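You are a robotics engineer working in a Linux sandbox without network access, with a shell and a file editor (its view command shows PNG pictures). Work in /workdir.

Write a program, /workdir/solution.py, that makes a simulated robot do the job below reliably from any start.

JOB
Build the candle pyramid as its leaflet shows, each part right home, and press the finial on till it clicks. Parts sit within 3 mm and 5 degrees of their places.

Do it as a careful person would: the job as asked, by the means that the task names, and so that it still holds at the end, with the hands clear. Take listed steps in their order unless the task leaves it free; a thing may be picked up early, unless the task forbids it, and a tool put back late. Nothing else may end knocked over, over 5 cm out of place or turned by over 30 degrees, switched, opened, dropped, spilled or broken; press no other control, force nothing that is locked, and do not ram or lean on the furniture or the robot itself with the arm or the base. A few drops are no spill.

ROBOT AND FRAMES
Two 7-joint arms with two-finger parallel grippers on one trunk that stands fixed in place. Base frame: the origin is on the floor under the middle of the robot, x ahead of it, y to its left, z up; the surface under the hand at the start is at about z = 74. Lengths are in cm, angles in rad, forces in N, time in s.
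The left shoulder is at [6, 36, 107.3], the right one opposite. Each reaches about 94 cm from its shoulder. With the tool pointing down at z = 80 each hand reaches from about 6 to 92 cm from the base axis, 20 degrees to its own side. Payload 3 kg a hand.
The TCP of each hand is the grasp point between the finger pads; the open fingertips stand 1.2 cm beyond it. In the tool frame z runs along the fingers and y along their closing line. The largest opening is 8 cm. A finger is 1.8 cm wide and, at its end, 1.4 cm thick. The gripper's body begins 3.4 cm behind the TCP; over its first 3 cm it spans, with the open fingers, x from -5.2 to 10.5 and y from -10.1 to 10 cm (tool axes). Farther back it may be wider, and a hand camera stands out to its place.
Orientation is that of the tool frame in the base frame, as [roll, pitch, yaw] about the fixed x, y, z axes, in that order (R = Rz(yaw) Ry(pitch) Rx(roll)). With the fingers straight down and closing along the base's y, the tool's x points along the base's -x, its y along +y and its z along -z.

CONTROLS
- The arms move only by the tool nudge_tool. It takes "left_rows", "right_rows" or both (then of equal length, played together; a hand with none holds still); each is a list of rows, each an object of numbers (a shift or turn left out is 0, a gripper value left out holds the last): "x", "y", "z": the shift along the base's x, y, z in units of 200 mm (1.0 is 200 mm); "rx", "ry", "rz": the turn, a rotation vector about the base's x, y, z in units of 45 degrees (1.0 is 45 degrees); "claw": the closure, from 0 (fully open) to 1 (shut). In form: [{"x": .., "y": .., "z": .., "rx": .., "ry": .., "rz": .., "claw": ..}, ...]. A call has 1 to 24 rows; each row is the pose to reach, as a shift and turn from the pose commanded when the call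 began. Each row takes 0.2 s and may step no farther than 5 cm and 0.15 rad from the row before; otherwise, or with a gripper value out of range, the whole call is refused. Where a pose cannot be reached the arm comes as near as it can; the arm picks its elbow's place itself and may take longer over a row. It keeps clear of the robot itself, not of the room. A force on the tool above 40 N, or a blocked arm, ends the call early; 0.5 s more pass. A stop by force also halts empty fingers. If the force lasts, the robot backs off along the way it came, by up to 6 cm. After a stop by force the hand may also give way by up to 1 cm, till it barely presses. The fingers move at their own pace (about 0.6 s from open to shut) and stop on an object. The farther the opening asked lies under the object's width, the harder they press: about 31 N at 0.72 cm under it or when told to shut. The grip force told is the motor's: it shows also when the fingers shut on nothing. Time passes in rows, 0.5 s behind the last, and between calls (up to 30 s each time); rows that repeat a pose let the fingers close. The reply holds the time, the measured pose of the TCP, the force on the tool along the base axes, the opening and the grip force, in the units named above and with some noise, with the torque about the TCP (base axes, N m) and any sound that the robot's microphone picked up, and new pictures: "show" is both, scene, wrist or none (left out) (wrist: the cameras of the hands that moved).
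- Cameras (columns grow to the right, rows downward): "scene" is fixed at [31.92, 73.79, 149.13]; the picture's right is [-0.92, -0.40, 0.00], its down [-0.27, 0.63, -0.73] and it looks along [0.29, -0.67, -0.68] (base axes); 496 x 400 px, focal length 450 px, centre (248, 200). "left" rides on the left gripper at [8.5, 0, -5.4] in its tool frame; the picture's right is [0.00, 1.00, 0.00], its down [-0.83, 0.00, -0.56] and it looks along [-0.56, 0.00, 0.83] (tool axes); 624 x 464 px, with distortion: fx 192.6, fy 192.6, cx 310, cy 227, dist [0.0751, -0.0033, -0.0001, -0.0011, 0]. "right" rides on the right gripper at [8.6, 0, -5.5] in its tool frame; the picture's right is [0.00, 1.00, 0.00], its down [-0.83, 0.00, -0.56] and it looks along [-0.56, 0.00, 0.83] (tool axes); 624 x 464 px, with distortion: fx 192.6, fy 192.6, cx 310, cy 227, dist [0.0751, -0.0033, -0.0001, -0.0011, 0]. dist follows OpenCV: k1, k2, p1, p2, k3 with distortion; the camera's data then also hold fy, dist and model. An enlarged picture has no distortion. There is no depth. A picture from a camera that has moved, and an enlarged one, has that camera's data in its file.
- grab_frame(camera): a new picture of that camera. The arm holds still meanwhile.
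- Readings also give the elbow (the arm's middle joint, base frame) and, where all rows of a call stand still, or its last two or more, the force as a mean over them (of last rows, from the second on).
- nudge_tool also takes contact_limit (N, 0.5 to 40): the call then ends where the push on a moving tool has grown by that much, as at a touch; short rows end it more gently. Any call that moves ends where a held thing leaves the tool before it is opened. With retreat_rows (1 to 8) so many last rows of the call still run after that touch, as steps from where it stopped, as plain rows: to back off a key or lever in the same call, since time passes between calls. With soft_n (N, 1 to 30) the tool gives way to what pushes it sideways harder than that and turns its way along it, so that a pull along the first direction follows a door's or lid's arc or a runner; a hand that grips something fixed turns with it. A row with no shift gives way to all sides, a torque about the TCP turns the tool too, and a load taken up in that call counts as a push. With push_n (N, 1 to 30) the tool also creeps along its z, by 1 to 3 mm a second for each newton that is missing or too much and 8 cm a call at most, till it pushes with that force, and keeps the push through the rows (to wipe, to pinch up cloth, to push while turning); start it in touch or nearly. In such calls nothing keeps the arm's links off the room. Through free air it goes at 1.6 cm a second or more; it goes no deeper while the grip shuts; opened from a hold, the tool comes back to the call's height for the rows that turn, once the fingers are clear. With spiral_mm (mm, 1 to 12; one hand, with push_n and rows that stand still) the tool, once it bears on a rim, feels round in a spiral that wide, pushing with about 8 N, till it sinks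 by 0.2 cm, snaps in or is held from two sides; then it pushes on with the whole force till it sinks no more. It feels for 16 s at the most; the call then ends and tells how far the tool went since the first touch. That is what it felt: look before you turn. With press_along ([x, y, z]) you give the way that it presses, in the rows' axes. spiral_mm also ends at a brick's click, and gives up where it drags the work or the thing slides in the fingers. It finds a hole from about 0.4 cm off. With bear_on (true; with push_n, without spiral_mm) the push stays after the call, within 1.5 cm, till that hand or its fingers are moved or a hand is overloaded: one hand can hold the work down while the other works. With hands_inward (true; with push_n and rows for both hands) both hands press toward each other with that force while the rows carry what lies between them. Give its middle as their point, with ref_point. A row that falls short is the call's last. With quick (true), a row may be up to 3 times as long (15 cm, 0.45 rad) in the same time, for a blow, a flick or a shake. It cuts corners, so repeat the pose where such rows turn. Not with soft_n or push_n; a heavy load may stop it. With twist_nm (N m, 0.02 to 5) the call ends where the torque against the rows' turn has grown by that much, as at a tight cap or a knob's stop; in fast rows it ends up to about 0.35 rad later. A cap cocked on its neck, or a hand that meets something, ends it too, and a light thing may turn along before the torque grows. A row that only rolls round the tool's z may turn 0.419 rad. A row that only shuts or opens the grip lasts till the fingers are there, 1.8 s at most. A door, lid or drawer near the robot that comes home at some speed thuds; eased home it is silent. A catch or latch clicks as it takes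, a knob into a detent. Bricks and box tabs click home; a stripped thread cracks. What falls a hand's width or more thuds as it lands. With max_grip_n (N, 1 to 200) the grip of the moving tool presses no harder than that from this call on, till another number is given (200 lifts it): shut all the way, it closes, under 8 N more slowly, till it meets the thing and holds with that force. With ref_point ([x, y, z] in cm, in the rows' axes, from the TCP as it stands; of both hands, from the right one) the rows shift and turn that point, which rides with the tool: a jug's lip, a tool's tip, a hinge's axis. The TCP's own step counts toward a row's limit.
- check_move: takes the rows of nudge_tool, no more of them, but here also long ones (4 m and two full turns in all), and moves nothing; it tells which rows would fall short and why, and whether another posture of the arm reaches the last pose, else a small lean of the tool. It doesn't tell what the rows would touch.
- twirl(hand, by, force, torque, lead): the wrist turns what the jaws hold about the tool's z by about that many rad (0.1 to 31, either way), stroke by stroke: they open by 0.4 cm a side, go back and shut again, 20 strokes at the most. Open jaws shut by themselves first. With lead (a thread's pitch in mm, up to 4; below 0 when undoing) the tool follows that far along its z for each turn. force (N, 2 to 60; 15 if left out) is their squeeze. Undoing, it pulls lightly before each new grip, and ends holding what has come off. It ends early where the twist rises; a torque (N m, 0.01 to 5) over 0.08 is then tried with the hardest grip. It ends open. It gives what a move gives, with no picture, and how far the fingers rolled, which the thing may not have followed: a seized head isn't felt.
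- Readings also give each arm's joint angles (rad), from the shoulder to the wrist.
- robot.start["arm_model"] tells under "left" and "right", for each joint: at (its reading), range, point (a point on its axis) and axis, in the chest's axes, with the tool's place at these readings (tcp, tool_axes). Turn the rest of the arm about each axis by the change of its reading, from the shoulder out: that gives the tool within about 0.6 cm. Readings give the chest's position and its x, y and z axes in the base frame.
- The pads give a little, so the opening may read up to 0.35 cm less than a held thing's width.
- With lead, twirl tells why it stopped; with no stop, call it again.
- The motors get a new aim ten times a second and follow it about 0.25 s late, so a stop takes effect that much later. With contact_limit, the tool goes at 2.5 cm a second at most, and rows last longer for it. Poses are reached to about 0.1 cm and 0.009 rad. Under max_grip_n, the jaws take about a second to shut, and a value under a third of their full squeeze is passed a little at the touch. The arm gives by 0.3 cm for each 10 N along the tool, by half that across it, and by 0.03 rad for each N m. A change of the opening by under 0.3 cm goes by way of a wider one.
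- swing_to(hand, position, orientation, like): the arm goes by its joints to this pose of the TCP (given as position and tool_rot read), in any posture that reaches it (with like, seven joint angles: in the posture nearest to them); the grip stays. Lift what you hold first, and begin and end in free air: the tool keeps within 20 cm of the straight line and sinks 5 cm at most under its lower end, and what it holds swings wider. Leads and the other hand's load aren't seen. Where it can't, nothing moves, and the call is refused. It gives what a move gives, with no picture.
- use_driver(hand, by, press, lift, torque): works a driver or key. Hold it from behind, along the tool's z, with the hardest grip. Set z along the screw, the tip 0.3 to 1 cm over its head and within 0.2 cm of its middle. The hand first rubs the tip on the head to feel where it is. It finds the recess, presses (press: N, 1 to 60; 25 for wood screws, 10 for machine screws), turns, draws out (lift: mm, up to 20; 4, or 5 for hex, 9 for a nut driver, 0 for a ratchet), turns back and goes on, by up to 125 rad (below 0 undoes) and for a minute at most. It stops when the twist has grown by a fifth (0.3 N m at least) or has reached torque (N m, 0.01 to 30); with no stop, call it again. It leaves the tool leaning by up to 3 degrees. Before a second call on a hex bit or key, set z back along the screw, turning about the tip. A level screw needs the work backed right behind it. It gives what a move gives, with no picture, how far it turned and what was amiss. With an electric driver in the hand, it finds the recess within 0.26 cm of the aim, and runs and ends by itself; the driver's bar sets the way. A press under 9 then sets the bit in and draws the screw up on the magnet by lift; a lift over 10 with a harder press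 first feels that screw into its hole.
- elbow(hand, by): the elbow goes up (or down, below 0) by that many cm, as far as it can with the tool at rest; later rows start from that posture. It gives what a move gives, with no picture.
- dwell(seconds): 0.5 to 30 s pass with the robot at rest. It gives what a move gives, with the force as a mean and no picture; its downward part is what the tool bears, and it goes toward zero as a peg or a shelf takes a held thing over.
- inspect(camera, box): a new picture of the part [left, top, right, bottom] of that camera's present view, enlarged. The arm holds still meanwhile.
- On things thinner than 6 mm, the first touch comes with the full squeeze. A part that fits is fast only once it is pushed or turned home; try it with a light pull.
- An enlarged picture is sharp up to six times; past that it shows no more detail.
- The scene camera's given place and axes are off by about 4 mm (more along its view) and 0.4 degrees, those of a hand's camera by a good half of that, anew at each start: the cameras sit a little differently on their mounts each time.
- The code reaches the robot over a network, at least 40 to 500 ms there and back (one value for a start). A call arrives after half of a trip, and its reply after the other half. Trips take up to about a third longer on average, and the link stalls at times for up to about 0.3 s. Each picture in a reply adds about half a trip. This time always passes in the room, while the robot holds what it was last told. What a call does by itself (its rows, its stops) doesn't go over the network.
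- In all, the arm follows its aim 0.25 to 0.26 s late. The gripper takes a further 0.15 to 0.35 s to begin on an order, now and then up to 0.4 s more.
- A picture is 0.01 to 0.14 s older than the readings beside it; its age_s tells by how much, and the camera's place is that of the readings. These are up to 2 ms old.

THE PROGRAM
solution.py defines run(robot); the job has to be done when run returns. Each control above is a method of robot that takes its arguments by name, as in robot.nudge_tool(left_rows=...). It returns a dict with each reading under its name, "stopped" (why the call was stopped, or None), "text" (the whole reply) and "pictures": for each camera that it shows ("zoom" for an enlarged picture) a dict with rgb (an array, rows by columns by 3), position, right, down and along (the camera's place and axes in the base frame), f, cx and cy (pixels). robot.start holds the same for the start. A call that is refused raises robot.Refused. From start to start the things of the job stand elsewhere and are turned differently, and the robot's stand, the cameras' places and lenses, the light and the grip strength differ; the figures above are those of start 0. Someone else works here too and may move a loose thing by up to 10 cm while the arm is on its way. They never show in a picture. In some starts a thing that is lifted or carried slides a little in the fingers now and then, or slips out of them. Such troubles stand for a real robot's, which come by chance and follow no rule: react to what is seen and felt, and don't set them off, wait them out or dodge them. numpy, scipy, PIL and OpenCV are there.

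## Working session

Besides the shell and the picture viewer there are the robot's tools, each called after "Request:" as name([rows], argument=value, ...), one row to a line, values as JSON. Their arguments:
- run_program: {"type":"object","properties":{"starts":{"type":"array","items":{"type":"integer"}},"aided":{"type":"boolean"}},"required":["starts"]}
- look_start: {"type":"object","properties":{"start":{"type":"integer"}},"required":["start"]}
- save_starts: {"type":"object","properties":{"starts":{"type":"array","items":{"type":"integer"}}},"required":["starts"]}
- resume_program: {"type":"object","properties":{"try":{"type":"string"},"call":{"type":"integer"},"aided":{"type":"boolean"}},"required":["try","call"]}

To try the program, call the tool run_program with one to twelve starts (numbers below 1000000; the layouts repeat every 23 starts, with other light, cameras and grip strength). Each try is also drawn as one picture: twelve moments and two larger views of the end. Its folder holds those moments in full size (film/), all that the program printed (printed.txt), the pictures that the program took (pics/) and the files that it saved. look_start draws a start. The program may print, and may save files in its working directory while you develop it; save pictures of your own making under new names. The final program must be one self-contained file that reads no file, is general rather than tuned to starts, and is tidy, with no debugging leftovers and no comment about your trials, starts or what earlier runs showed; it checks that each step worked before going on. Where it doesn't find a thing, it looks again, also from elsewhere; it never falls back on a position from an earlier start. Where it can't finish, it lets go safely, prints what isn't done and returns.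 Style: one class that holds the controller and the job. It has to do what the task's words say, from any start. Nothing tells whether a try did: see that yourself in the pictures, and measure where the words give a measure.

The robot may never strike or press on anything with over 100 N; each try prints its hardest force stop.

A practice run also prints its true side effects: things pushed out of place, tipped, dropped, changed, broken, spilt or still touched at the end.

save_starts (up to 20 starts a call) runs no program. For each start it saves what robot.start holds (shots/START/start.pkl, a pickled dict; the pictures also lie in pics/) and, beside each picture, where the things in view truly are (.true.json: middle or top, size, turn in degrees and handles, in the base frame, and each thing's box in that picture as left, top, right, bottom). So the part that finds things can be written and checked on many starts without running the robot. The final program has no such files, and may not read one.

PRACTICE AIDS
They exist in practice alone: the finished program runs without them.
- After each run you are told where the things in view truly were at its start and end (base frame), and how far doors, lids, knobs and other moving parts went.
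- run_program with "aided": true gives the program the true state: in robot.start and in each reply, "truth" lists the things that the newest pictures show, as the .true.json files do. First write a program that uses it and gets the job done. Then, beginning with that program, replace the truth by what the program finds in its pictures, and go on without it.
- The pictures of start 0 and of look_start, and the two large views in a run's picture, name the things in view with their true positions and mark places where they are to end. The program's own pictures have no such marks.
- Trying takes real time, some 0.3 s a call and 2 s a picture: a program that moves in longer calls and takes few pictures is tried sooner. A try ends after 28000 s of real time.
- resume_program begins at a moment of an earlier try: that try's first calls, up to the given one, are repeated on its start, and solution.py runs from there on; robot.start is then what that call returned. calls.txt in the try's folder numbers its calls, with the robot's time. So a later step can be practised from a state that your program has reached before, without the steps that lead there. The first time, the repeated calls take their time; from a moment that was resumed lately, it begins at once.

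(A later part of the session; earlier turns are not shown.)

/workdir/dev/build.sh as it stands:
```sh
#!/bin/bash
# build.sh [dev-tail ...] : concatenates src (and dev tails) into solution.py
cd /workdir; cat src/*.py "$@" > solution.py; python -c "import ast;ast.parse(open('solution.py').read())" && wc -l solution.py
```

```bash
cd /workdir; cat src/82_survey.py src/84_moves.py
```

```text
    # ------------------------------------------------------------ surveying the table
    def floor(self, without=None):
        """The height map of the low things on which others may rest."""
        things = self.all_of(BASE, CANDLE_TRAY, VANE_TRAY, TURNTABLE)
        bodies = [(thing.kind.shape, thing.place) for thing in things if thing is not without]
        return cv2.erode(height_map(bodies, self.ground, self.ground + 3.3), disc(0.3))

    def free_fit(self, kind, start, views, others):
        """A fit of a thing that is neither held nor seated; all but the parts stand flat on the table."""
        def fitted(start):
            return judged_fit(kind.shape, start, views, others, LOOSE if kind.carrier else FLAT,
                              reach=0.4 + 0.03 * kind.shape.radius)

        fit = fitted(start if kind.carrier else pose((*start[:2, 3], self.ground), heading(start) * UP))
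        if kind is VANE and fit.score > FOUND / 2:
            twin = fit.place @ stem_roll(np.pi)
            if peg_evidence(twin, views, others) > peg_evidence(fit.place, views, others) + 0.05:
                return fitted(twin)
        return fit

    def adopt(self, kind, starts, views):
        """Takes the starts that fit the views well as things of that kind, as many as are missing."""
        fits = [self.free_fit(kind, start, views, self.bodies()) for start in starts]
        for fit in sorted(fits, key=lambda f: -f.score):
            if fit.score > FOUND and self.missing(kind) and not coincides(kind.shape, fit.place, self.bodies()):
                self.things.append(Record(kind=kind, place=fit.place, seat=None, aside=False))

    def missing(self, kind):
        return kind.count - len(self.all_of(kind))

    def search(self, kind, views, area):
        """Looks for the missing things of a kind: in their rack and on their seats first, then all over the area."""
        self.adopt(kind, self.slot_places(kind) + self.seat_places(kind), views)
        if self.missing(kind):
            mark_known(views, self.bodies())
            count = self.missing(kind) + (self.surveys > 1)
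            if kind.material == FELT:
                starts = tray_guesses(kind, views, self.ground, self.table)
            else:
                starts = guesses(kind, views, self.floor(), area, 9 + 3 * count)[:2 + 2 * count]
            self.adopt(kind, starts, views)

    def take_stock(self, views):
        """Finds the things that are missing in the views, and maps whatever else lies on the table."""
        for kind in VANE_TRAY, CANDLE_TRAY, LEAFLET, TURNTABLE:
            if self.missing(kind):
                self.search(kind, views, self.table)
        mark_known(views, self.bodies())
        unknown = np.uint8(clutter_map(views, self.ground, self.table) > self.ground + 0.3)
        heaps = cv2.morphologyEx(unknown, cv2.MORPH_OPEN, disc(4.5))
        printed = height_map([(LEAFLET.shape, leaflet.place) for leaflet in self.all_of(LEAFLET)], 0) > 0
        area = cv2.dilate(np.uint8(self.table), disc(2)) > (heaps | printed)
        for kind in CANDLE, PILLAR, BAR, VANE, HUB, TREE, TOADSTOOL, ACORN, FINIAL:
            if self.missing(kind):
                self.search(kind, views, area)
        mark_known(views, self.bodies())
        self.clutter = clutter_map(views, self.ground, self.table)

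    def first_look(self, views):
        """Finds the table and the base, and calibrates the cameras on the base: from afar, then from near."""
        for arm in self.arms:
            arm.tone = table_tone([view for view in views if view.arm is arm])
        self.things, self.table = [], table_cells(views, self.ground)
        self.search(BASE, views, self.table)
        if self.missing(BASE):
            raise RuntimeError('the base is not in sight')
        base = self.things[0]
        base.place = calibrate(self.arms, views, base.place)
        self.take_stock(views)
        views += self.side_views(3, 11)
        base.place = calibrate(self.arms, views, base.place)
        self.ground, self.calibrated = base.place[2, 3], True
        for arm in self.arms:
            self.stay(arm, 1)

    def find_base(self, views):
        """Finds the base again, wherever it now stands with all that sits on it."""
        base = self.all_of(BASE)[0]
        if not self.refit(base, views):
            mark_known(views, [])
            fits = [self.free_fit(BASE, start, views, [])
                    for start in guesses(BASE, views, height_map([], self.ground), self.table, 12)[:4]]
            fit = max(fits, key=lambda f: f.score, default=None)
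            if not fit or fit.score < FOUND / 2:
                raise RuntimeError('the base is not in sight')
            self.relocate(base, nearest_alike(BASE, fit.place, base.place))

    def review(self, things, views):
        """Measures the things anew, forgets those that are gone and notes which parts sit home."""
        for thing in things:
            if not self.refit(thing, views):
                self.forget(thing)
            elif thing.kind.carrier:
                self.note_seat(thing, 1 if thing.seat is None else 2)

    def survey(self):
        """Looks the table over and brings all that is known up to date; where a part lies close to an unknown
        thing, it also takes that thing's heights."""
        views = self.overview()
        if not self.calibrated:
            self.first_look(views)
        self.find_base(views)
        if self.riders(self.all_of(BASE)[0]):
            views += self.side_views(9, 12)
        self.review([thing for thing in self.in_order()[1:] if not self.holder(thing)], views)
        self.take_stock(views)
        for thing in self.in_order():
            if thing.kind.carrier and thing.seat is None and not self.holder(thing):
                self.note_seat(thing)
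        near, sounded = cv2.dilate(self.clutter, np.ones((81, 81))), []
        for point in [moved(thing.place, thing.kind.shape.middle) for thing in self.loose(*STEPS)]:
            if height_at(near, point) > self.ground + 4 and all(length(point - other) > 9 for other in sounded):
                sounded.append(point)
                views.append(self.sound(point))
        if sounded:
            mark_known(views, self.bodies())
            self.clutter = clutter_map(views, self.ground, self.table)

    # ------------------------------------------------------------ keeping track
    def in_order(self):
        return [thing for kind in (BASE, CANDLE_TRAY, VANE_TRAY, LEAFLET, *STEPS) for thing in self.all_of(kind)]

    def forget(self, thing):
        self.things = [t for t in self.things if t is not thing]
        for rider in self.riders(thing):
            rider.seat = None

    def relocate(self, thing, place):
        """Notes a new pose of a thing and of all that sits on it."""
        for rider in self.riders(thing):
            self.relocate(rider, place @ inverse(thing.place) @ rider.place)
        thing.place = place
        arm = self.holder(thing)
        if arm:
            arm.grip = Record(tool=inverse(place) @ arm.tool, width=arm.grip.width, cost=0)

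    def find_spin(self, thing, views):
        """Finds how far the turntable or the hub has spun, by its pegs or sockets and the parts on them, from
        the views that show them all; of turns that look alike, it takes the least."""
        key = moved(thing.place, thing.kind.key.edges[:, 0])
        views = [view for view in views if in_picture(view, pixels_of(view, key)[0]).all()]
        riders = [rider for rider in self.riders(thing) if length(rider.kind.seats[0][:2, 3]) > 0]
        angles = np.linspace(-0.5, 0.5, 181) * (2 * np.pi if riders and thing.kind is TURNTABLE else thing.kind.period)
        turns = np.array([thing.place @ spin(angle) @ inverse(thing.place) for angle in angles])
        mark_known(views, [], [(arm.load.kind.shape, arm.load.place) for arm in self.arms if arm.load])
        scores = likeness(thing.kind.key, turns @ thing.place, views, 0.12) + 0.01
        scores += sum(likeness(rider.kind.shape, turns @ rider.place, views, 0.3) for rider in riders)
        best = np.argmax(scores * (1 + 0.2 * np.exp(-np.square(angles / 0.15))))
        for body in thing, *riders:
            body.place = turns[best] @ body.place

    def second_guesses(self, thing, views, lost):
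        """Other likely poses of a thing: between the pads, near its last pose or, if lost, lying close by."""
        kind, arm = thing.kind, self.holder(thing)
        mark_known(views, self.bodies(thing))
        if arm:
            places = places_in_jaws(arm)
            return places[distinct(kind, places, likeness(kind.shape, places, views, 0.25, 70), 3)]
        starts = polished(kind, np.array([thing.place] * 5), views, 1.2)[:2]
        if lost and kind.carrier:
            near = length(MAP_SPOTS - moved(thing.place, kind.mark)[:2]) < 6
            starts = guesses(kind, views, self.floor(thing), near, 8)[:2] + starts
        return [start for start in starts if not coincides(kind.shape, start, self.bodies(thing))]

    def refit(self, thing, views, about=None):
        """Measures a thing anew near its last pose; tells whether it is there, as a seated one is while hidden."""
        def fitted(start):
            if arm:
                return judged_fit(kind.shape, start, views, others, HELD, arm.tool)
            if thing.seat is not None:
                return judged_fit(kind.shape, start, views, others, SEATED, thing.place if about is None else about)
            return self.free_fit(kind, start, views, others)

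        kind, arm = thing.kind, self.holder(thing)
        if thing.seat is not None and kind.key:
            self.find_spin(thing, views)
        others = self.bodies(thing)
        fit = fitted(places_in_jaws(arm)[0] if arm else thing.place)
        if fit.score < (SURE if kind.carrier else FOUND) and thing.seat is None:
            for start in self.second_guesses(thing, views, fit.score < FOUND):
                second = fitted(start)
                fit = second if second.score > fit.score + 0.05 else fit
        if fit.score > (FOUND if thing.seat is None and not arm else FOUND / 2):
            self.relocate(thing, nearest_alike(kind, fit.place, thing.place))
            return True
        return thing.seat is not None and fit.shown < HIDDEN

    def must_refit(self, thing, views, about=None):
        if not self.refit(thing, views, about):
            raise RuntimeError(f'the {thing.kind.name} is not where it was expected')

    def note_seat(self, thing, leniency=1.0):
        """Notes whether a part sits right home, and on which seat."""
        kind, thing.seat = thing.kind, None
        if kind is FINIAL and not self.clicked:
            return
        for seat, place in zip(self.free_seats(kind), self.seat_places(kind)):
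            homes = place @ kind.aspects[kind.aspect_costs <= ALIKE]
            home = homes[turn_between(homes, thing.place).argmin()]
            turn = angle_between(home[:3, 2], thing.place[:3, 2]) if is_round(kind) else turn_between(home, thing.place)
            off = moved(thing.place - home, kind.shape.middle * is_round(kind))
            if length(off / (0.4, 0.4, 0.25)) < leniency and turn < 0.11 * leniency:
                thing.seat = seat
                if kind is not VANE:
                    self.relocate(thing, seated_pose(kind, home, thing.place))

    # ------------------------------------------------------------ choosing the next move
    def free_seats(self, kind):
        return [seat for seat in range(len(kind.seats)) if all(thing.seat != seat for thing in self.all_of(kind))]

    def seat_places(self, kind):
        """The poses of the free seats, once their carrier stands in its place."""
        carriers = [thing for thing in self.all_of(kind.carrier) if thing.kind is BASE or thing.seat is not None]
        return [carrier.place @ kind.seats[seat] for carrier in carriers for seat in self.free_seats(kind)]

    def slot_places(self, kind):
        return [tray.place @ slot for tray in self.all_of(kind.tray) for slot in kind.slots]

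    def stands_fast(self, thing):
        """Whether the part sits in a seat or a rack, where the jaws must not turn it."""
        return thing.seat is not None or any(length((slot - thing.place)[:3, 3]) < 0.6
                                             for slot in self.slot_places(thing.kind))

    def takings(self, thing, heights):
        """The part's grips in batches, each with the cost, aspect and skew of taking it by arm and grip."""
        kind, holder, fast = thing.kind, self.holder(thing), self.stands_fast(thing)
        if holder:
            costs = np.where([[arm is holder] for arm in self.arms], 0, np.inf)
            yield Record(grips=[holder.grip], costs=costs, aspects=np.zeros((2, 1), int), skews=np.zeros((2, 1)))
            return
        own = height_map([(kind.shape, thing.place)], 0)
        if np.sum((own > 0) & (heights > own + 1)) > 40:
            return
        room = make_room(heights)
        ways = [Record(cost=0, room=room, most=ALIKE if fast else np.inf, skew=0.0)]
        if (kind is VANE or self.stuck) and not fast:
            around = make_room(np.maximum(heights, own))
            ways += [Record(cost=AWKWARD * np.sqrt(abs(skew)), room=around, most=np.inf, skew=skew)
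                     for skew in free_skews(kind, thing.place, heights)]
        for first in range(0, len(grips_of(kind)), 8):
            grips = grips_of(kind)[first:first + 8]
            costs = np.full((2, len(grips)), np.inf)
            aspects, skews = np.zeros(costs.shape, int), np.zeros(costs.shape)
            for way in ways:
                if costs.min() > way.cost + 2:
                    cost, aspect = handling(self.arms, way.room, kind, [thing.place], grips, way.most, way.skew)
                    cost, aspect = cost[:, 0] + way.cost, aspect[:, 0]
                    better = cost < costs
                    costs[better], aspects[better], skews[better] = cost[better], aspect[better], way.skew
            yield Record(grips=grips, costs=costs + [grip.cost for grip in grips], aspects=aspects, skews=skews)

    def take_cost(self, thing, without=(), added=0):
        """The cost of taking the part, were some things gone and the heights of others added."""
        cost = np.inf
        for batch in self.takings(thing, np.maximum(self.heights(thing, *without), added)):
            cost = min(cost, batch.costs.min())
            if cost < max(HANDY, batch.grips[-1].cost):
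                break
        return cost

    def best_move(self, thing, heights, places, onward=0.0, seats=None):
        """The cheapest arm and grip to take the part to one of the places, each with the cost that is still to
        come there; a held part keeps its grip."""
        kind, room, best = thing.kind, make_room(heights), Record(cost=np.inf)
        for batch in self.takings(thing, heights) if len(places) else ():
            if batch.costs.min() < best.cost:
                puts, put = handling(self.arms, room, kind, places, batch.grips, 0 if seats else np.inf)
                costs = batch.costs[:, None] + puts + np.reshape(onward, (-1, 1))
                a, p, g = np.unravel_index(costs.argmin(), costs.shape)
                if costs[a, p, g] < best.cost:
                    best = Record(cost=costs[a, p, g], thing=thing, arm=self.arms[a], grip=batch.grips[g],
                                  aspect=kind.aspects[batch.aspects[a, g]], skew=batch.skews[a, g],
                                  rest=places[p], goal=places[p] @ kind.aspects[put[a, p, g]], seat=seats and seats[p])
            if batch.grips[-1].cost + 1.5 > best.cost:
                break
        return best

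    def move_home(self, thing):
        kind, arm = thing.kind, self.holder(thing)
        places = [] if arm and is_wedged(arm) else self.seat_places(kind)
        move = self.best_move(thing, self.heights(thing), places, seats=self.free_seats(kind))
        return Record(**vars(move), aside=False)

    def move_aside(self, thing, due=False):
        """A move to an open spot; for a part that is due, to where another grip can take it home."""
        kind, heights = thing.kind, self.heights(thing)
        room, places = make_room(heights), resting_places(thing, heights, self.table, self.centre())
        if not places:
            return Record(cost=np.inf)
        grips = [grip for grip in grips_of(kind) if grip.cost < 3.5]
        places, ends = np.array(places), np.array([righted(kind, place) for place in places])
        rocking = turn_between(ends, places)
        puts = handling(self.arms, room, kind, places, grips)[0]
        regrips = handling(self.arms, room, kind, ends, grips)[0] if rocking.max() > 0.1 else puts
        regrips = regrips + [grip.cost for grip in grips]
        onward = np.array([[3 * abs(grip.tool[2, 0]) for grip in grips]])
        if due:
            onward = handling(self.arms, room, kind, self.seat_places(kind), grips, 0)[0].min(1)
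        on_tip = (places[:, 2, 0] < -0.7) & (kind is VANE)
        for _ in range(3):
            values = REGRIP + AWKWARD * rocking + (regrips + onward[:, None]).min((0, 2))
            values[on_tip] = values[~on_tip].min() + 2 * AWKWARD
            onward = np.minimum(onward, (puts + values[:, None]).min(1))
        return Record(**vars(self.best_move(thing, heights, places, values)), aside=not due)

    def move_on(self, things):
        """The cheapest move that brings one of the parts home or, if that is hard, to where it is gripped anew."""
        best = Record(cost=np.inf)
        for plan, thing in itertools.product((self.move_home, lambda t: self.move_aside(t, due=True)), things):
            if best.cost > EASY and self.take_cost(thing) < best.cost:
                best = min(best, plan(thing), key=cost_of)
        return best

    def shoving(self, thing, grip, places, onward):
        """The cheapest arm and aspect to lead a thing through the places with that grip."""
        tools = places[::5, None] @ thing.kind.aspects @ grip.tool
        costs = onward + reach_costs(self.arms, self.room(thing), tools, thing.kind.opening).max(1)
        a, k = np.unravel_index(costs.argmin(), costs.shape)
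        return Record(cost=costs[a, k], thing=thing, arm=self.arms[a], grip=grip, aspect=thing.kind.aspects[k],
                      skew=0.0, places=places)

    def turning(self, figures):
        """The turn of the turntable by its shaft that best helps one of the figures home."""
        thing, best = self.all_of(TURNTABLE)[0], Record(cost=np.inf)
        for angle in np.radians([45, -45, 90, -90, 135, -135]):
            places = np.array([thing.place @ spin(share * angle) for share in np.linspace(0, 1, 26)])
            self.relocate(thing, places[-1])
            onward = self.move_on(figures).cost + TURNING + 0.2 * abs(angle)
            self.relocate(thing, places[0])
            best = min(best, self.shoving(thing, grips_of(TURNTABLE)[0], places, onward), key=cost_of)
        return best

    def drawing(self, things):
        """The move that draws the vanes' tray nearer by its rack, if one of the parts is on it; it is made once."""
        for tray in self.all_of(VANE_TRAY):
            if not self.drawn and any(lies_on(thing, tray) for thing in things):
                way = -DRAW * np.sign(tray.place[0, 0]) * tray.place[:3, 0]
                places = np.array([shifted(tray.place, share * way) for share in np.linspace(0, 1, 16)])
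                return self.shoving(tray, RACK_GRIP, places, AWKWARD)
        return Record(cost=np.inf)

    def clearing(self, thing):
        """A move that takes away one of the parts that shut this one in."""
        if self.take_cost(thing) < np.inf:
            return Record(cost=np.inf)
        middle, number = moved(thing.place, thing.kind.shape.middle), thing.kind.number
        near = [t for t in self.all_of(*STEPS) if t is not thing
                and (t.seat is None or t.kind.number == number and t.kind is not VANE)]
        near = sorted(near, key=lambda t: length((moved(t.place, t.kind.shape.hull) - middle)[:, :2]).min())[:8]
        for count in 1, 2, 3:
            for blockers in itertools.combinations(near[:9 - count], count):
                if self.take_cost(thing, blockers) < np.inf:
                    return min(map(self.move_aside, blockers), key=cost_of)
        return Record(cost=np.inf)

    def distance(self, thing):
        return length((moved(thing.place, thing.kind.mark) - self.centre())[:2])

    def rescuing(self, part):
        """A move that takes another part out of the way, if this one and its like would shut it in from their
        seats, however their carrier spins."""
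        kind, carrier, loose = part.kind, self.carrier(part.kind), self.loose(*STEPS)
        seated = height_map([(kind.shape, carrier.place @ spin(k * np.pi / 9) @ seat) for seat in kind.seats
                             for k in range(18 // len(kind.seats) if carrier.kind.key else 1)], self.ground)
        for thing in loose:
            if thing is not part and not thing.aside and self.distance(thing) < 42:
                later = self.take_cost(thing, loose, seated)
                if later > (EASY if thing.kind.number == kind.number else HANDY) and (
                        later > self.take_cost(thing, loose) + 2):
                    move = min(self.move_aside(thing), self.clearing(thing), key=cost_of)
                    if move.cost < np.inf:
                        return move
        return None

    def next_move(self, kinds):
        """The next move towards seating a part of those kinds; the parts nearest to the pyramid go first."""
        held = [arm.load for arm in self.arms if arm.load]
        things = held or sorted(self.loose(*kinds), key=self.distance)
        if not things:
            raise RuntimeError(f'no {kinds[0].name} is in sight')
        if held and (held[0].aside or held[0].kind.number != kinds[0].number):
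            return self.move_aside(held[0])
        best = self.move_on(things)
        if held:
            return best
        if best.cost > HANDY and kinds[0].number == TREE.number and self.turns < MOST_TURNS:
            turning = self.turning(things)
            if turning.cost < best.cost:
                return turning
        if best.cost == np.inf:
            return min(self.drawing(things), *map(self.clearing, things), key=cost_of)
        rescue = self.rescuing(best.thing) if best.seat is not None else None
        return rescue or best
```

```bash
cd /workdir; cat dev/trace.py; cat dev/lg.sh dev/ev.sh; tail -8 /tmp/mock_new.txt | cut -c1-250; grep -c "is built" /tmp/mock_new.txt; ls; ls runs 2>/dev/null | tail -5
```

```text
import pickle, time, traceback, warnings
warnings.filterwarnings('ignore',message='Gimbal')
LIMIT=2400
class Cut(BaseException): pass
_register=register
def register(view,*a):
    old=view.place; _register(view,*a); _B[0].log('   reg',np.round((view.place-old)[:3,3],2))
_B=[]
def _show(T): return '(%.2f %.2f %.2f | %.1f %.1f %.1f)'%(*T[:3,3],*np.degrees(Rotation.from_matrix(T[:3,:3]).as_euler('xyz')))
_judged=judged_fit; _FITS=[]
def judged_fit(*a,**k):
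    f=_judged(*a,**k); _FITS.append(f); return f
class Traced(Builder):
    def __init__(s,robot):
        s.f=open('log.txt','w'); s.d=open('fits.pkl','wb'); s.t=0; s.n=0; s.calls=0; s.fits=0; s.brief=[]; s.quiet=False; super().__init__(robot)
    def log(s,*a): print('%6.1f c%d'%(s.t,s.calls),*a,file=s.f,flush=True)
    def read(s,r):
        s.t=r['t']; s.calls+=r is not s.robot.start; return super().read(r)
    def attempt(s,action,*a):
        if s.t>LIMIT: raise Cut('time')
        def logged():
            try: action(*a)
            except Exception as e:
                s.log('SETBACK',repr(e)[:200], '' if isinstance(e,RuntimeError) else traceback.format_exc()); s.stalls=getattr(s,'stalls',[])+[sum(t.seat is not None for t in s.things)]
                if len(s.stalls)>3 and s.stalls[-1]<=s.stalls[-4]: raise Cut('stuck')
                raise
        return super().attempt(logged)
    def advance(s):
        if s.t>LIMIT: raise Cut('time')
        super().advance()
    def straighten(s,arm,c):
        old=arm.joints; n=s.calls; super().straighten(arm,c)
        if s.calls>n: s.log('   straighten',arm.name,'%.1f'%c,np.round(old,1),np.round(arm.joints,1))
    def clings(s,arm,thing):
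        global likeness
        keep=likeness; got=[]
        def likeness(*a): got.append(keep(*a)); return got[-1]
        try: r=super().clings(arm,thing)
        finally: likeness=keep
        s.log('  CLINGS' if r else '  free',thing.kind.name,np.round(got[0],2))
        return r
    def sound(s,p): s.log('  sound',np.round(p)); return super().sound(p)
    def find_spin(s,thing,views):
        old=thing.place; super().find_spin(thing,views); s.log('  spin',thing.kind.name,'%.1f'%np.degrees(wrapped(heading(thing.place)-heading(old))))
    def secure(s,a): s.log('  SECURE',a.load.kind.name,a.opening); super().secure(a); s.log('  SECURE held',a.opening)
    def command(s,arm,steps,opening=None,**o):
        rob=s.robot; s.last=None
        class Spy:
            def nudge_tool(_,**k): s.last=rob.nudge_tool(**k); return s.last
            def __getattr__(_,n): return getattr(rob,n)
        s.robot=Spy()
        try: return super().command(arm,steps,opening,**o)
        finally:
            s.robot=rob; r=s.last
            if r:
                extra=[l[:200] for l in r['text'].split('\n') if l.strip() and not l.startswith(('left_','right_','chest','t:','left joints','right joints','stops so far'))]
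                extra=['TOUCH'+l[14:18] if 'as much as was asked' in l else l for l in extra]
                if extra or (o and set(o)!={'contact_limit'}) or (opening and len(steps)==2 and not steps.any()): s.log('   cmd',arm.name[0],len(steps),o,_show(arm.tool),'F',r[arm.name+'_force'],'w',arm.opening,r[arm.name+'_gripper_force'],*extra)
    def snap(s,*a):
        v=super().snap(*a); v.index=s.n; s.n+=1; s.calls+=1; return v
    def state(s): return dict(things=[(t.kind.name,t.place,t.seat) for t in s.things],ground=s.ground,arms=[dict(tool=a.tool,opening=a.opening,joints=a.joints,tone=a.tone,correction=a.correction,shift=a.shift,bias=a.bias,load=[k for k,t in enumerate(s.things) if t is a.load],grip=a.grip and (a.grip.tool,a.grip.width)) for a in s.arms])
    def dump(s,what,views,**k):
        pickle.dump(dict(what=what,t=s.t,**s.state(),views=[dict(index=v.index,arm=v.arm.name,place=v.place,given=v.given,reading=v.reading,f=v.f,centre=v.centre,hands=[(0 if h is FINGER else 1 if h is PALM else 2,p) for h,p in v.hands]) for v in views],**k),s.d); s.d.flush(); s.fits+=1
    def refit(s,thing,views,about=None):
        s.dump('refit',views,thing=[k for k,t in enumerate(s.things) if t is thing][0],about=about); old=thing.place; _FITS.clear(); ok=super().refit(thing,views,about)
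        s.log('  fit#%d'%(s.fits-1),thing.kind.name,'held' if s.holder(thing) else 'loose' if thing.seat is None else 'seated','OK' if ok else 'FAILED',['%.2f/%.2f'%(f.score,f.quality) for f in _FITS],'sh %.1f'%_FITS[0].shown,'d',np.round(thing.place[:3,3]-old[:3,3],2),np.round(np.degrees(turn_of(thing.place@inverse(old))),1),_show(thing.place))
        return ok
    def take_stock(s,views):
        s.dump('stock',views); super().take_stock(views); s.log('stock#%d'%(s.fits-1),'missing',[k.name for k in (BASE,VANE_TRAY,CANDLE_TRAY,LEAFLET,*STEPS) if s.missing(k)])
    def survey(s):
        s.log('SURVEY'); super().survey()
        for t in s.things: s.log('    ',t.kind.name,t.seat,_show(t.place))
        for a in s.arms: s.log('    cal',_show(a.correction),np.round(a.shift,2),np.round(a.bias,2))
        pickle.dump(dict(things=[(t.kind.name,t.place) for t in s.things],seats=[t.seat for t in s.things],clutter=s.clutter,table=s.table),open('lay%d.pkl'%s.surveys,'wb'))
    def act(s,name,m):
        s.log(name.upper(),m.thing.kind.name,m.arm.name,'cost %.1f'%m.cost,'seat',m.seat,'aside' if m.aside else '','grip',_show(m.grip.tool),'skew %.2f'%m.skew,'asp',_show(m.aspect)[16:],'goal',_show(m.goal),'cpu %.0f'%time.process_time())
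        try: getattr(Builder,name)(s,m)
        except Exception as e: s.log('TROUBLE',repr(e)); raise
    def shove(s,m): s.log('TURN',m.thing.kind.name,m.arm.name,'%.0f cost %.1f'%(np.degrees(turn_of(m.places[-1]@inverse(m.places[0]))[2]),m.cost)); super().shove(m)
    def set_down(s,a): s.log('SET_DOWN',a.load.kind.name); super().set_down(a)
    def review(s,*a): s.log('REVIEW'); super().review(*a)
    def fetch(s,m): s.act('fetch',m)
    def seat(s,m): s.act('seat',m)
    def lay_down(s,m): s.act('lay_down',m)
    def note_seat(s,thing,*a):
        old=thing.place; was=thing.seat; super().note_seat(thing,*a)
        if was is None and thing.seat is None and length((old[:3,3]-s.centre())[:2])>12: return
        if not a or thing.seat is None and was is not None: s.log('  NOTE',thing.kind.name,thing.seat,'off',np.round(old[:3,3]-thing.place[:3,3],2),'%.1f deg'%np.degrees(turn_between(old,thing.place)))
    def bring(s,arm,place,*a):
        r=super().bring(arm,place,*a)
        s.log('   bring',a,'rest',np.round((arm.load.place-place)[:3,3],2),'%.1f deg'%np.degrees(turn_between(arm.load.place,place))); return r
    def take_post(s,arm,point,*a):
        ok=super().take_post(arm,point,*a); s.log('   post',arm.name,ok,np.round((arm.tool@arm.lens.mount)[:3,3]-point),np.round(arm.joints,1)); return ok
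    def travel(s,arm,target,*a,**k):
        super().travel(arm,target,*a,**k); s.log('   travel',arm.name,_show(arm.tool),np.round(arm.joints,1),'planned',np.round(solve_arm(arm,arm.tool[None])[0][0],1))
def run(robot):
    b=Traced(robot); _B.append(b)
    try: b.build()
    except Cut as e: print('CUT',e)
    except Exception: print(traceback.format_exc()[-400:]); b.log(traceback.format_exc())
    print('t %.0f cpu %.0f'%(b.t,time.process_time()))
#!/bin/bash
# lg.sh RUN_START from_t to_t : log without survey listings
d=$(ls -d /workdir/runs/${1%_*}_start${1#*_}); awk -v a=$2 -v b=$3 '$1>=a && $1<=b' $d/log.txt | grep -v '^ *[0-9.]* c[0-9]*      [a-z]' | cut -c1-${4:-210}
#!/bin/bash
# ev.sh RUN_START [from to]: main events only
d=/workdir/runs/${1%_*}_start${1#*_}; awk -v a=${2:-0} -v b=${3:-99999} '$1>=a && $1<=b' $d/log.txt | grep -E 'TURN|REVIEW|CLINGS|SECURE|FETCH|SEAT|LAY_DOWN|TROUBLE|SURVEY|NOTE|FAILED|heard|stock|SETBACK' | sed -E 's/ grip \(.*goal/ goal/; s/ cpu [0-9]+//; s/ c[0-9]+ / /; s/cmd.*heard/heard/; s/\[.*\] d .*\] / /; s/RuntimeError//' | cut -c1-130
The pyramid is built.
15 cpu 75 sim 867 bad 0 vanR*22v turL0 TURNL-45(6) firR3p toaL2p acoL3p canL0 canL0 canL0p canL0p pilL0 pilL0 briR2p hubR2 finR*7v vanR3 vanR2 vanL3p vanR3p vanL3p vanR~20v vanR5p finR0pp
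The pyramid is built.
16 cpu 57 sim 795 bad 9 turL0 firL6p acoR3p toaL6p canL1 canL0 canL0p canL0 pilL0 pilL0 briR2p vanL*18pv hubL1p vanR3p vanL4p vanR3p vanR3 vanR3 vanR9 finL1ppp
The pyramid is built.
17 cpu 111 sim 862 bad 0 vanL*25v turL1 acoL3 TURNL45(6)p toaL3 TURNL135(6)p firL3 canL0 canL0 canL0 canL0 pilL0 pilL0 briR3p hubR1 vanR2 vanR3p vanL2p vanL4 vanL9 vanR~17v vanL4p finR1ppp
The pyramid is built.
18 cpu 214 sim 842 bad 23 turL1 acoL4 toaL4 firL~28v TURNL90(12) firL9 canL0 canL0 canL0 canL0 pilL0 pilL0 briR2p hubR1 vanL*22pv vanR5 vanR5 vanL2p vanR3p vanL3p vanL6 finR1ppp
19
bak
dev
old
pics
runs
shots
solution.py
src
start0
027_start155
027_start156
027_start158
027_start159
028_start138
```

```bash
cd /workdir; tail -3 /tmp/mock_new.txt | cut -c1-200; pkill -f dev/mock.py; cp -r src bak/src_029; dev/build.sh dev/trace.py
```

```text
18 cpu 214 sim 842 bad 23 turL1 acoL4 toaL4 firL~28v TURNL90(12) firL9 canL0 canL0 canL0 canL0 pilL0 pilL0 briR2p hubR1 vanL*22pv vanR5 vanR5 vanL2p vanR3p vanL3p vanL6 finR1ppp
The pyramid is built.
19 cpu 76 sim 827 bad 0 turL0 toaR5p acoL2 firL4p canL1 canL0 canL0 canL2 pilL0 pilL2 briR5p hubL1p vanR4p vanL8pv vanL4 vanR3p vanL3p vanL3 vanL~15v vanL4 finR1ppp
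2386 solution.py
```

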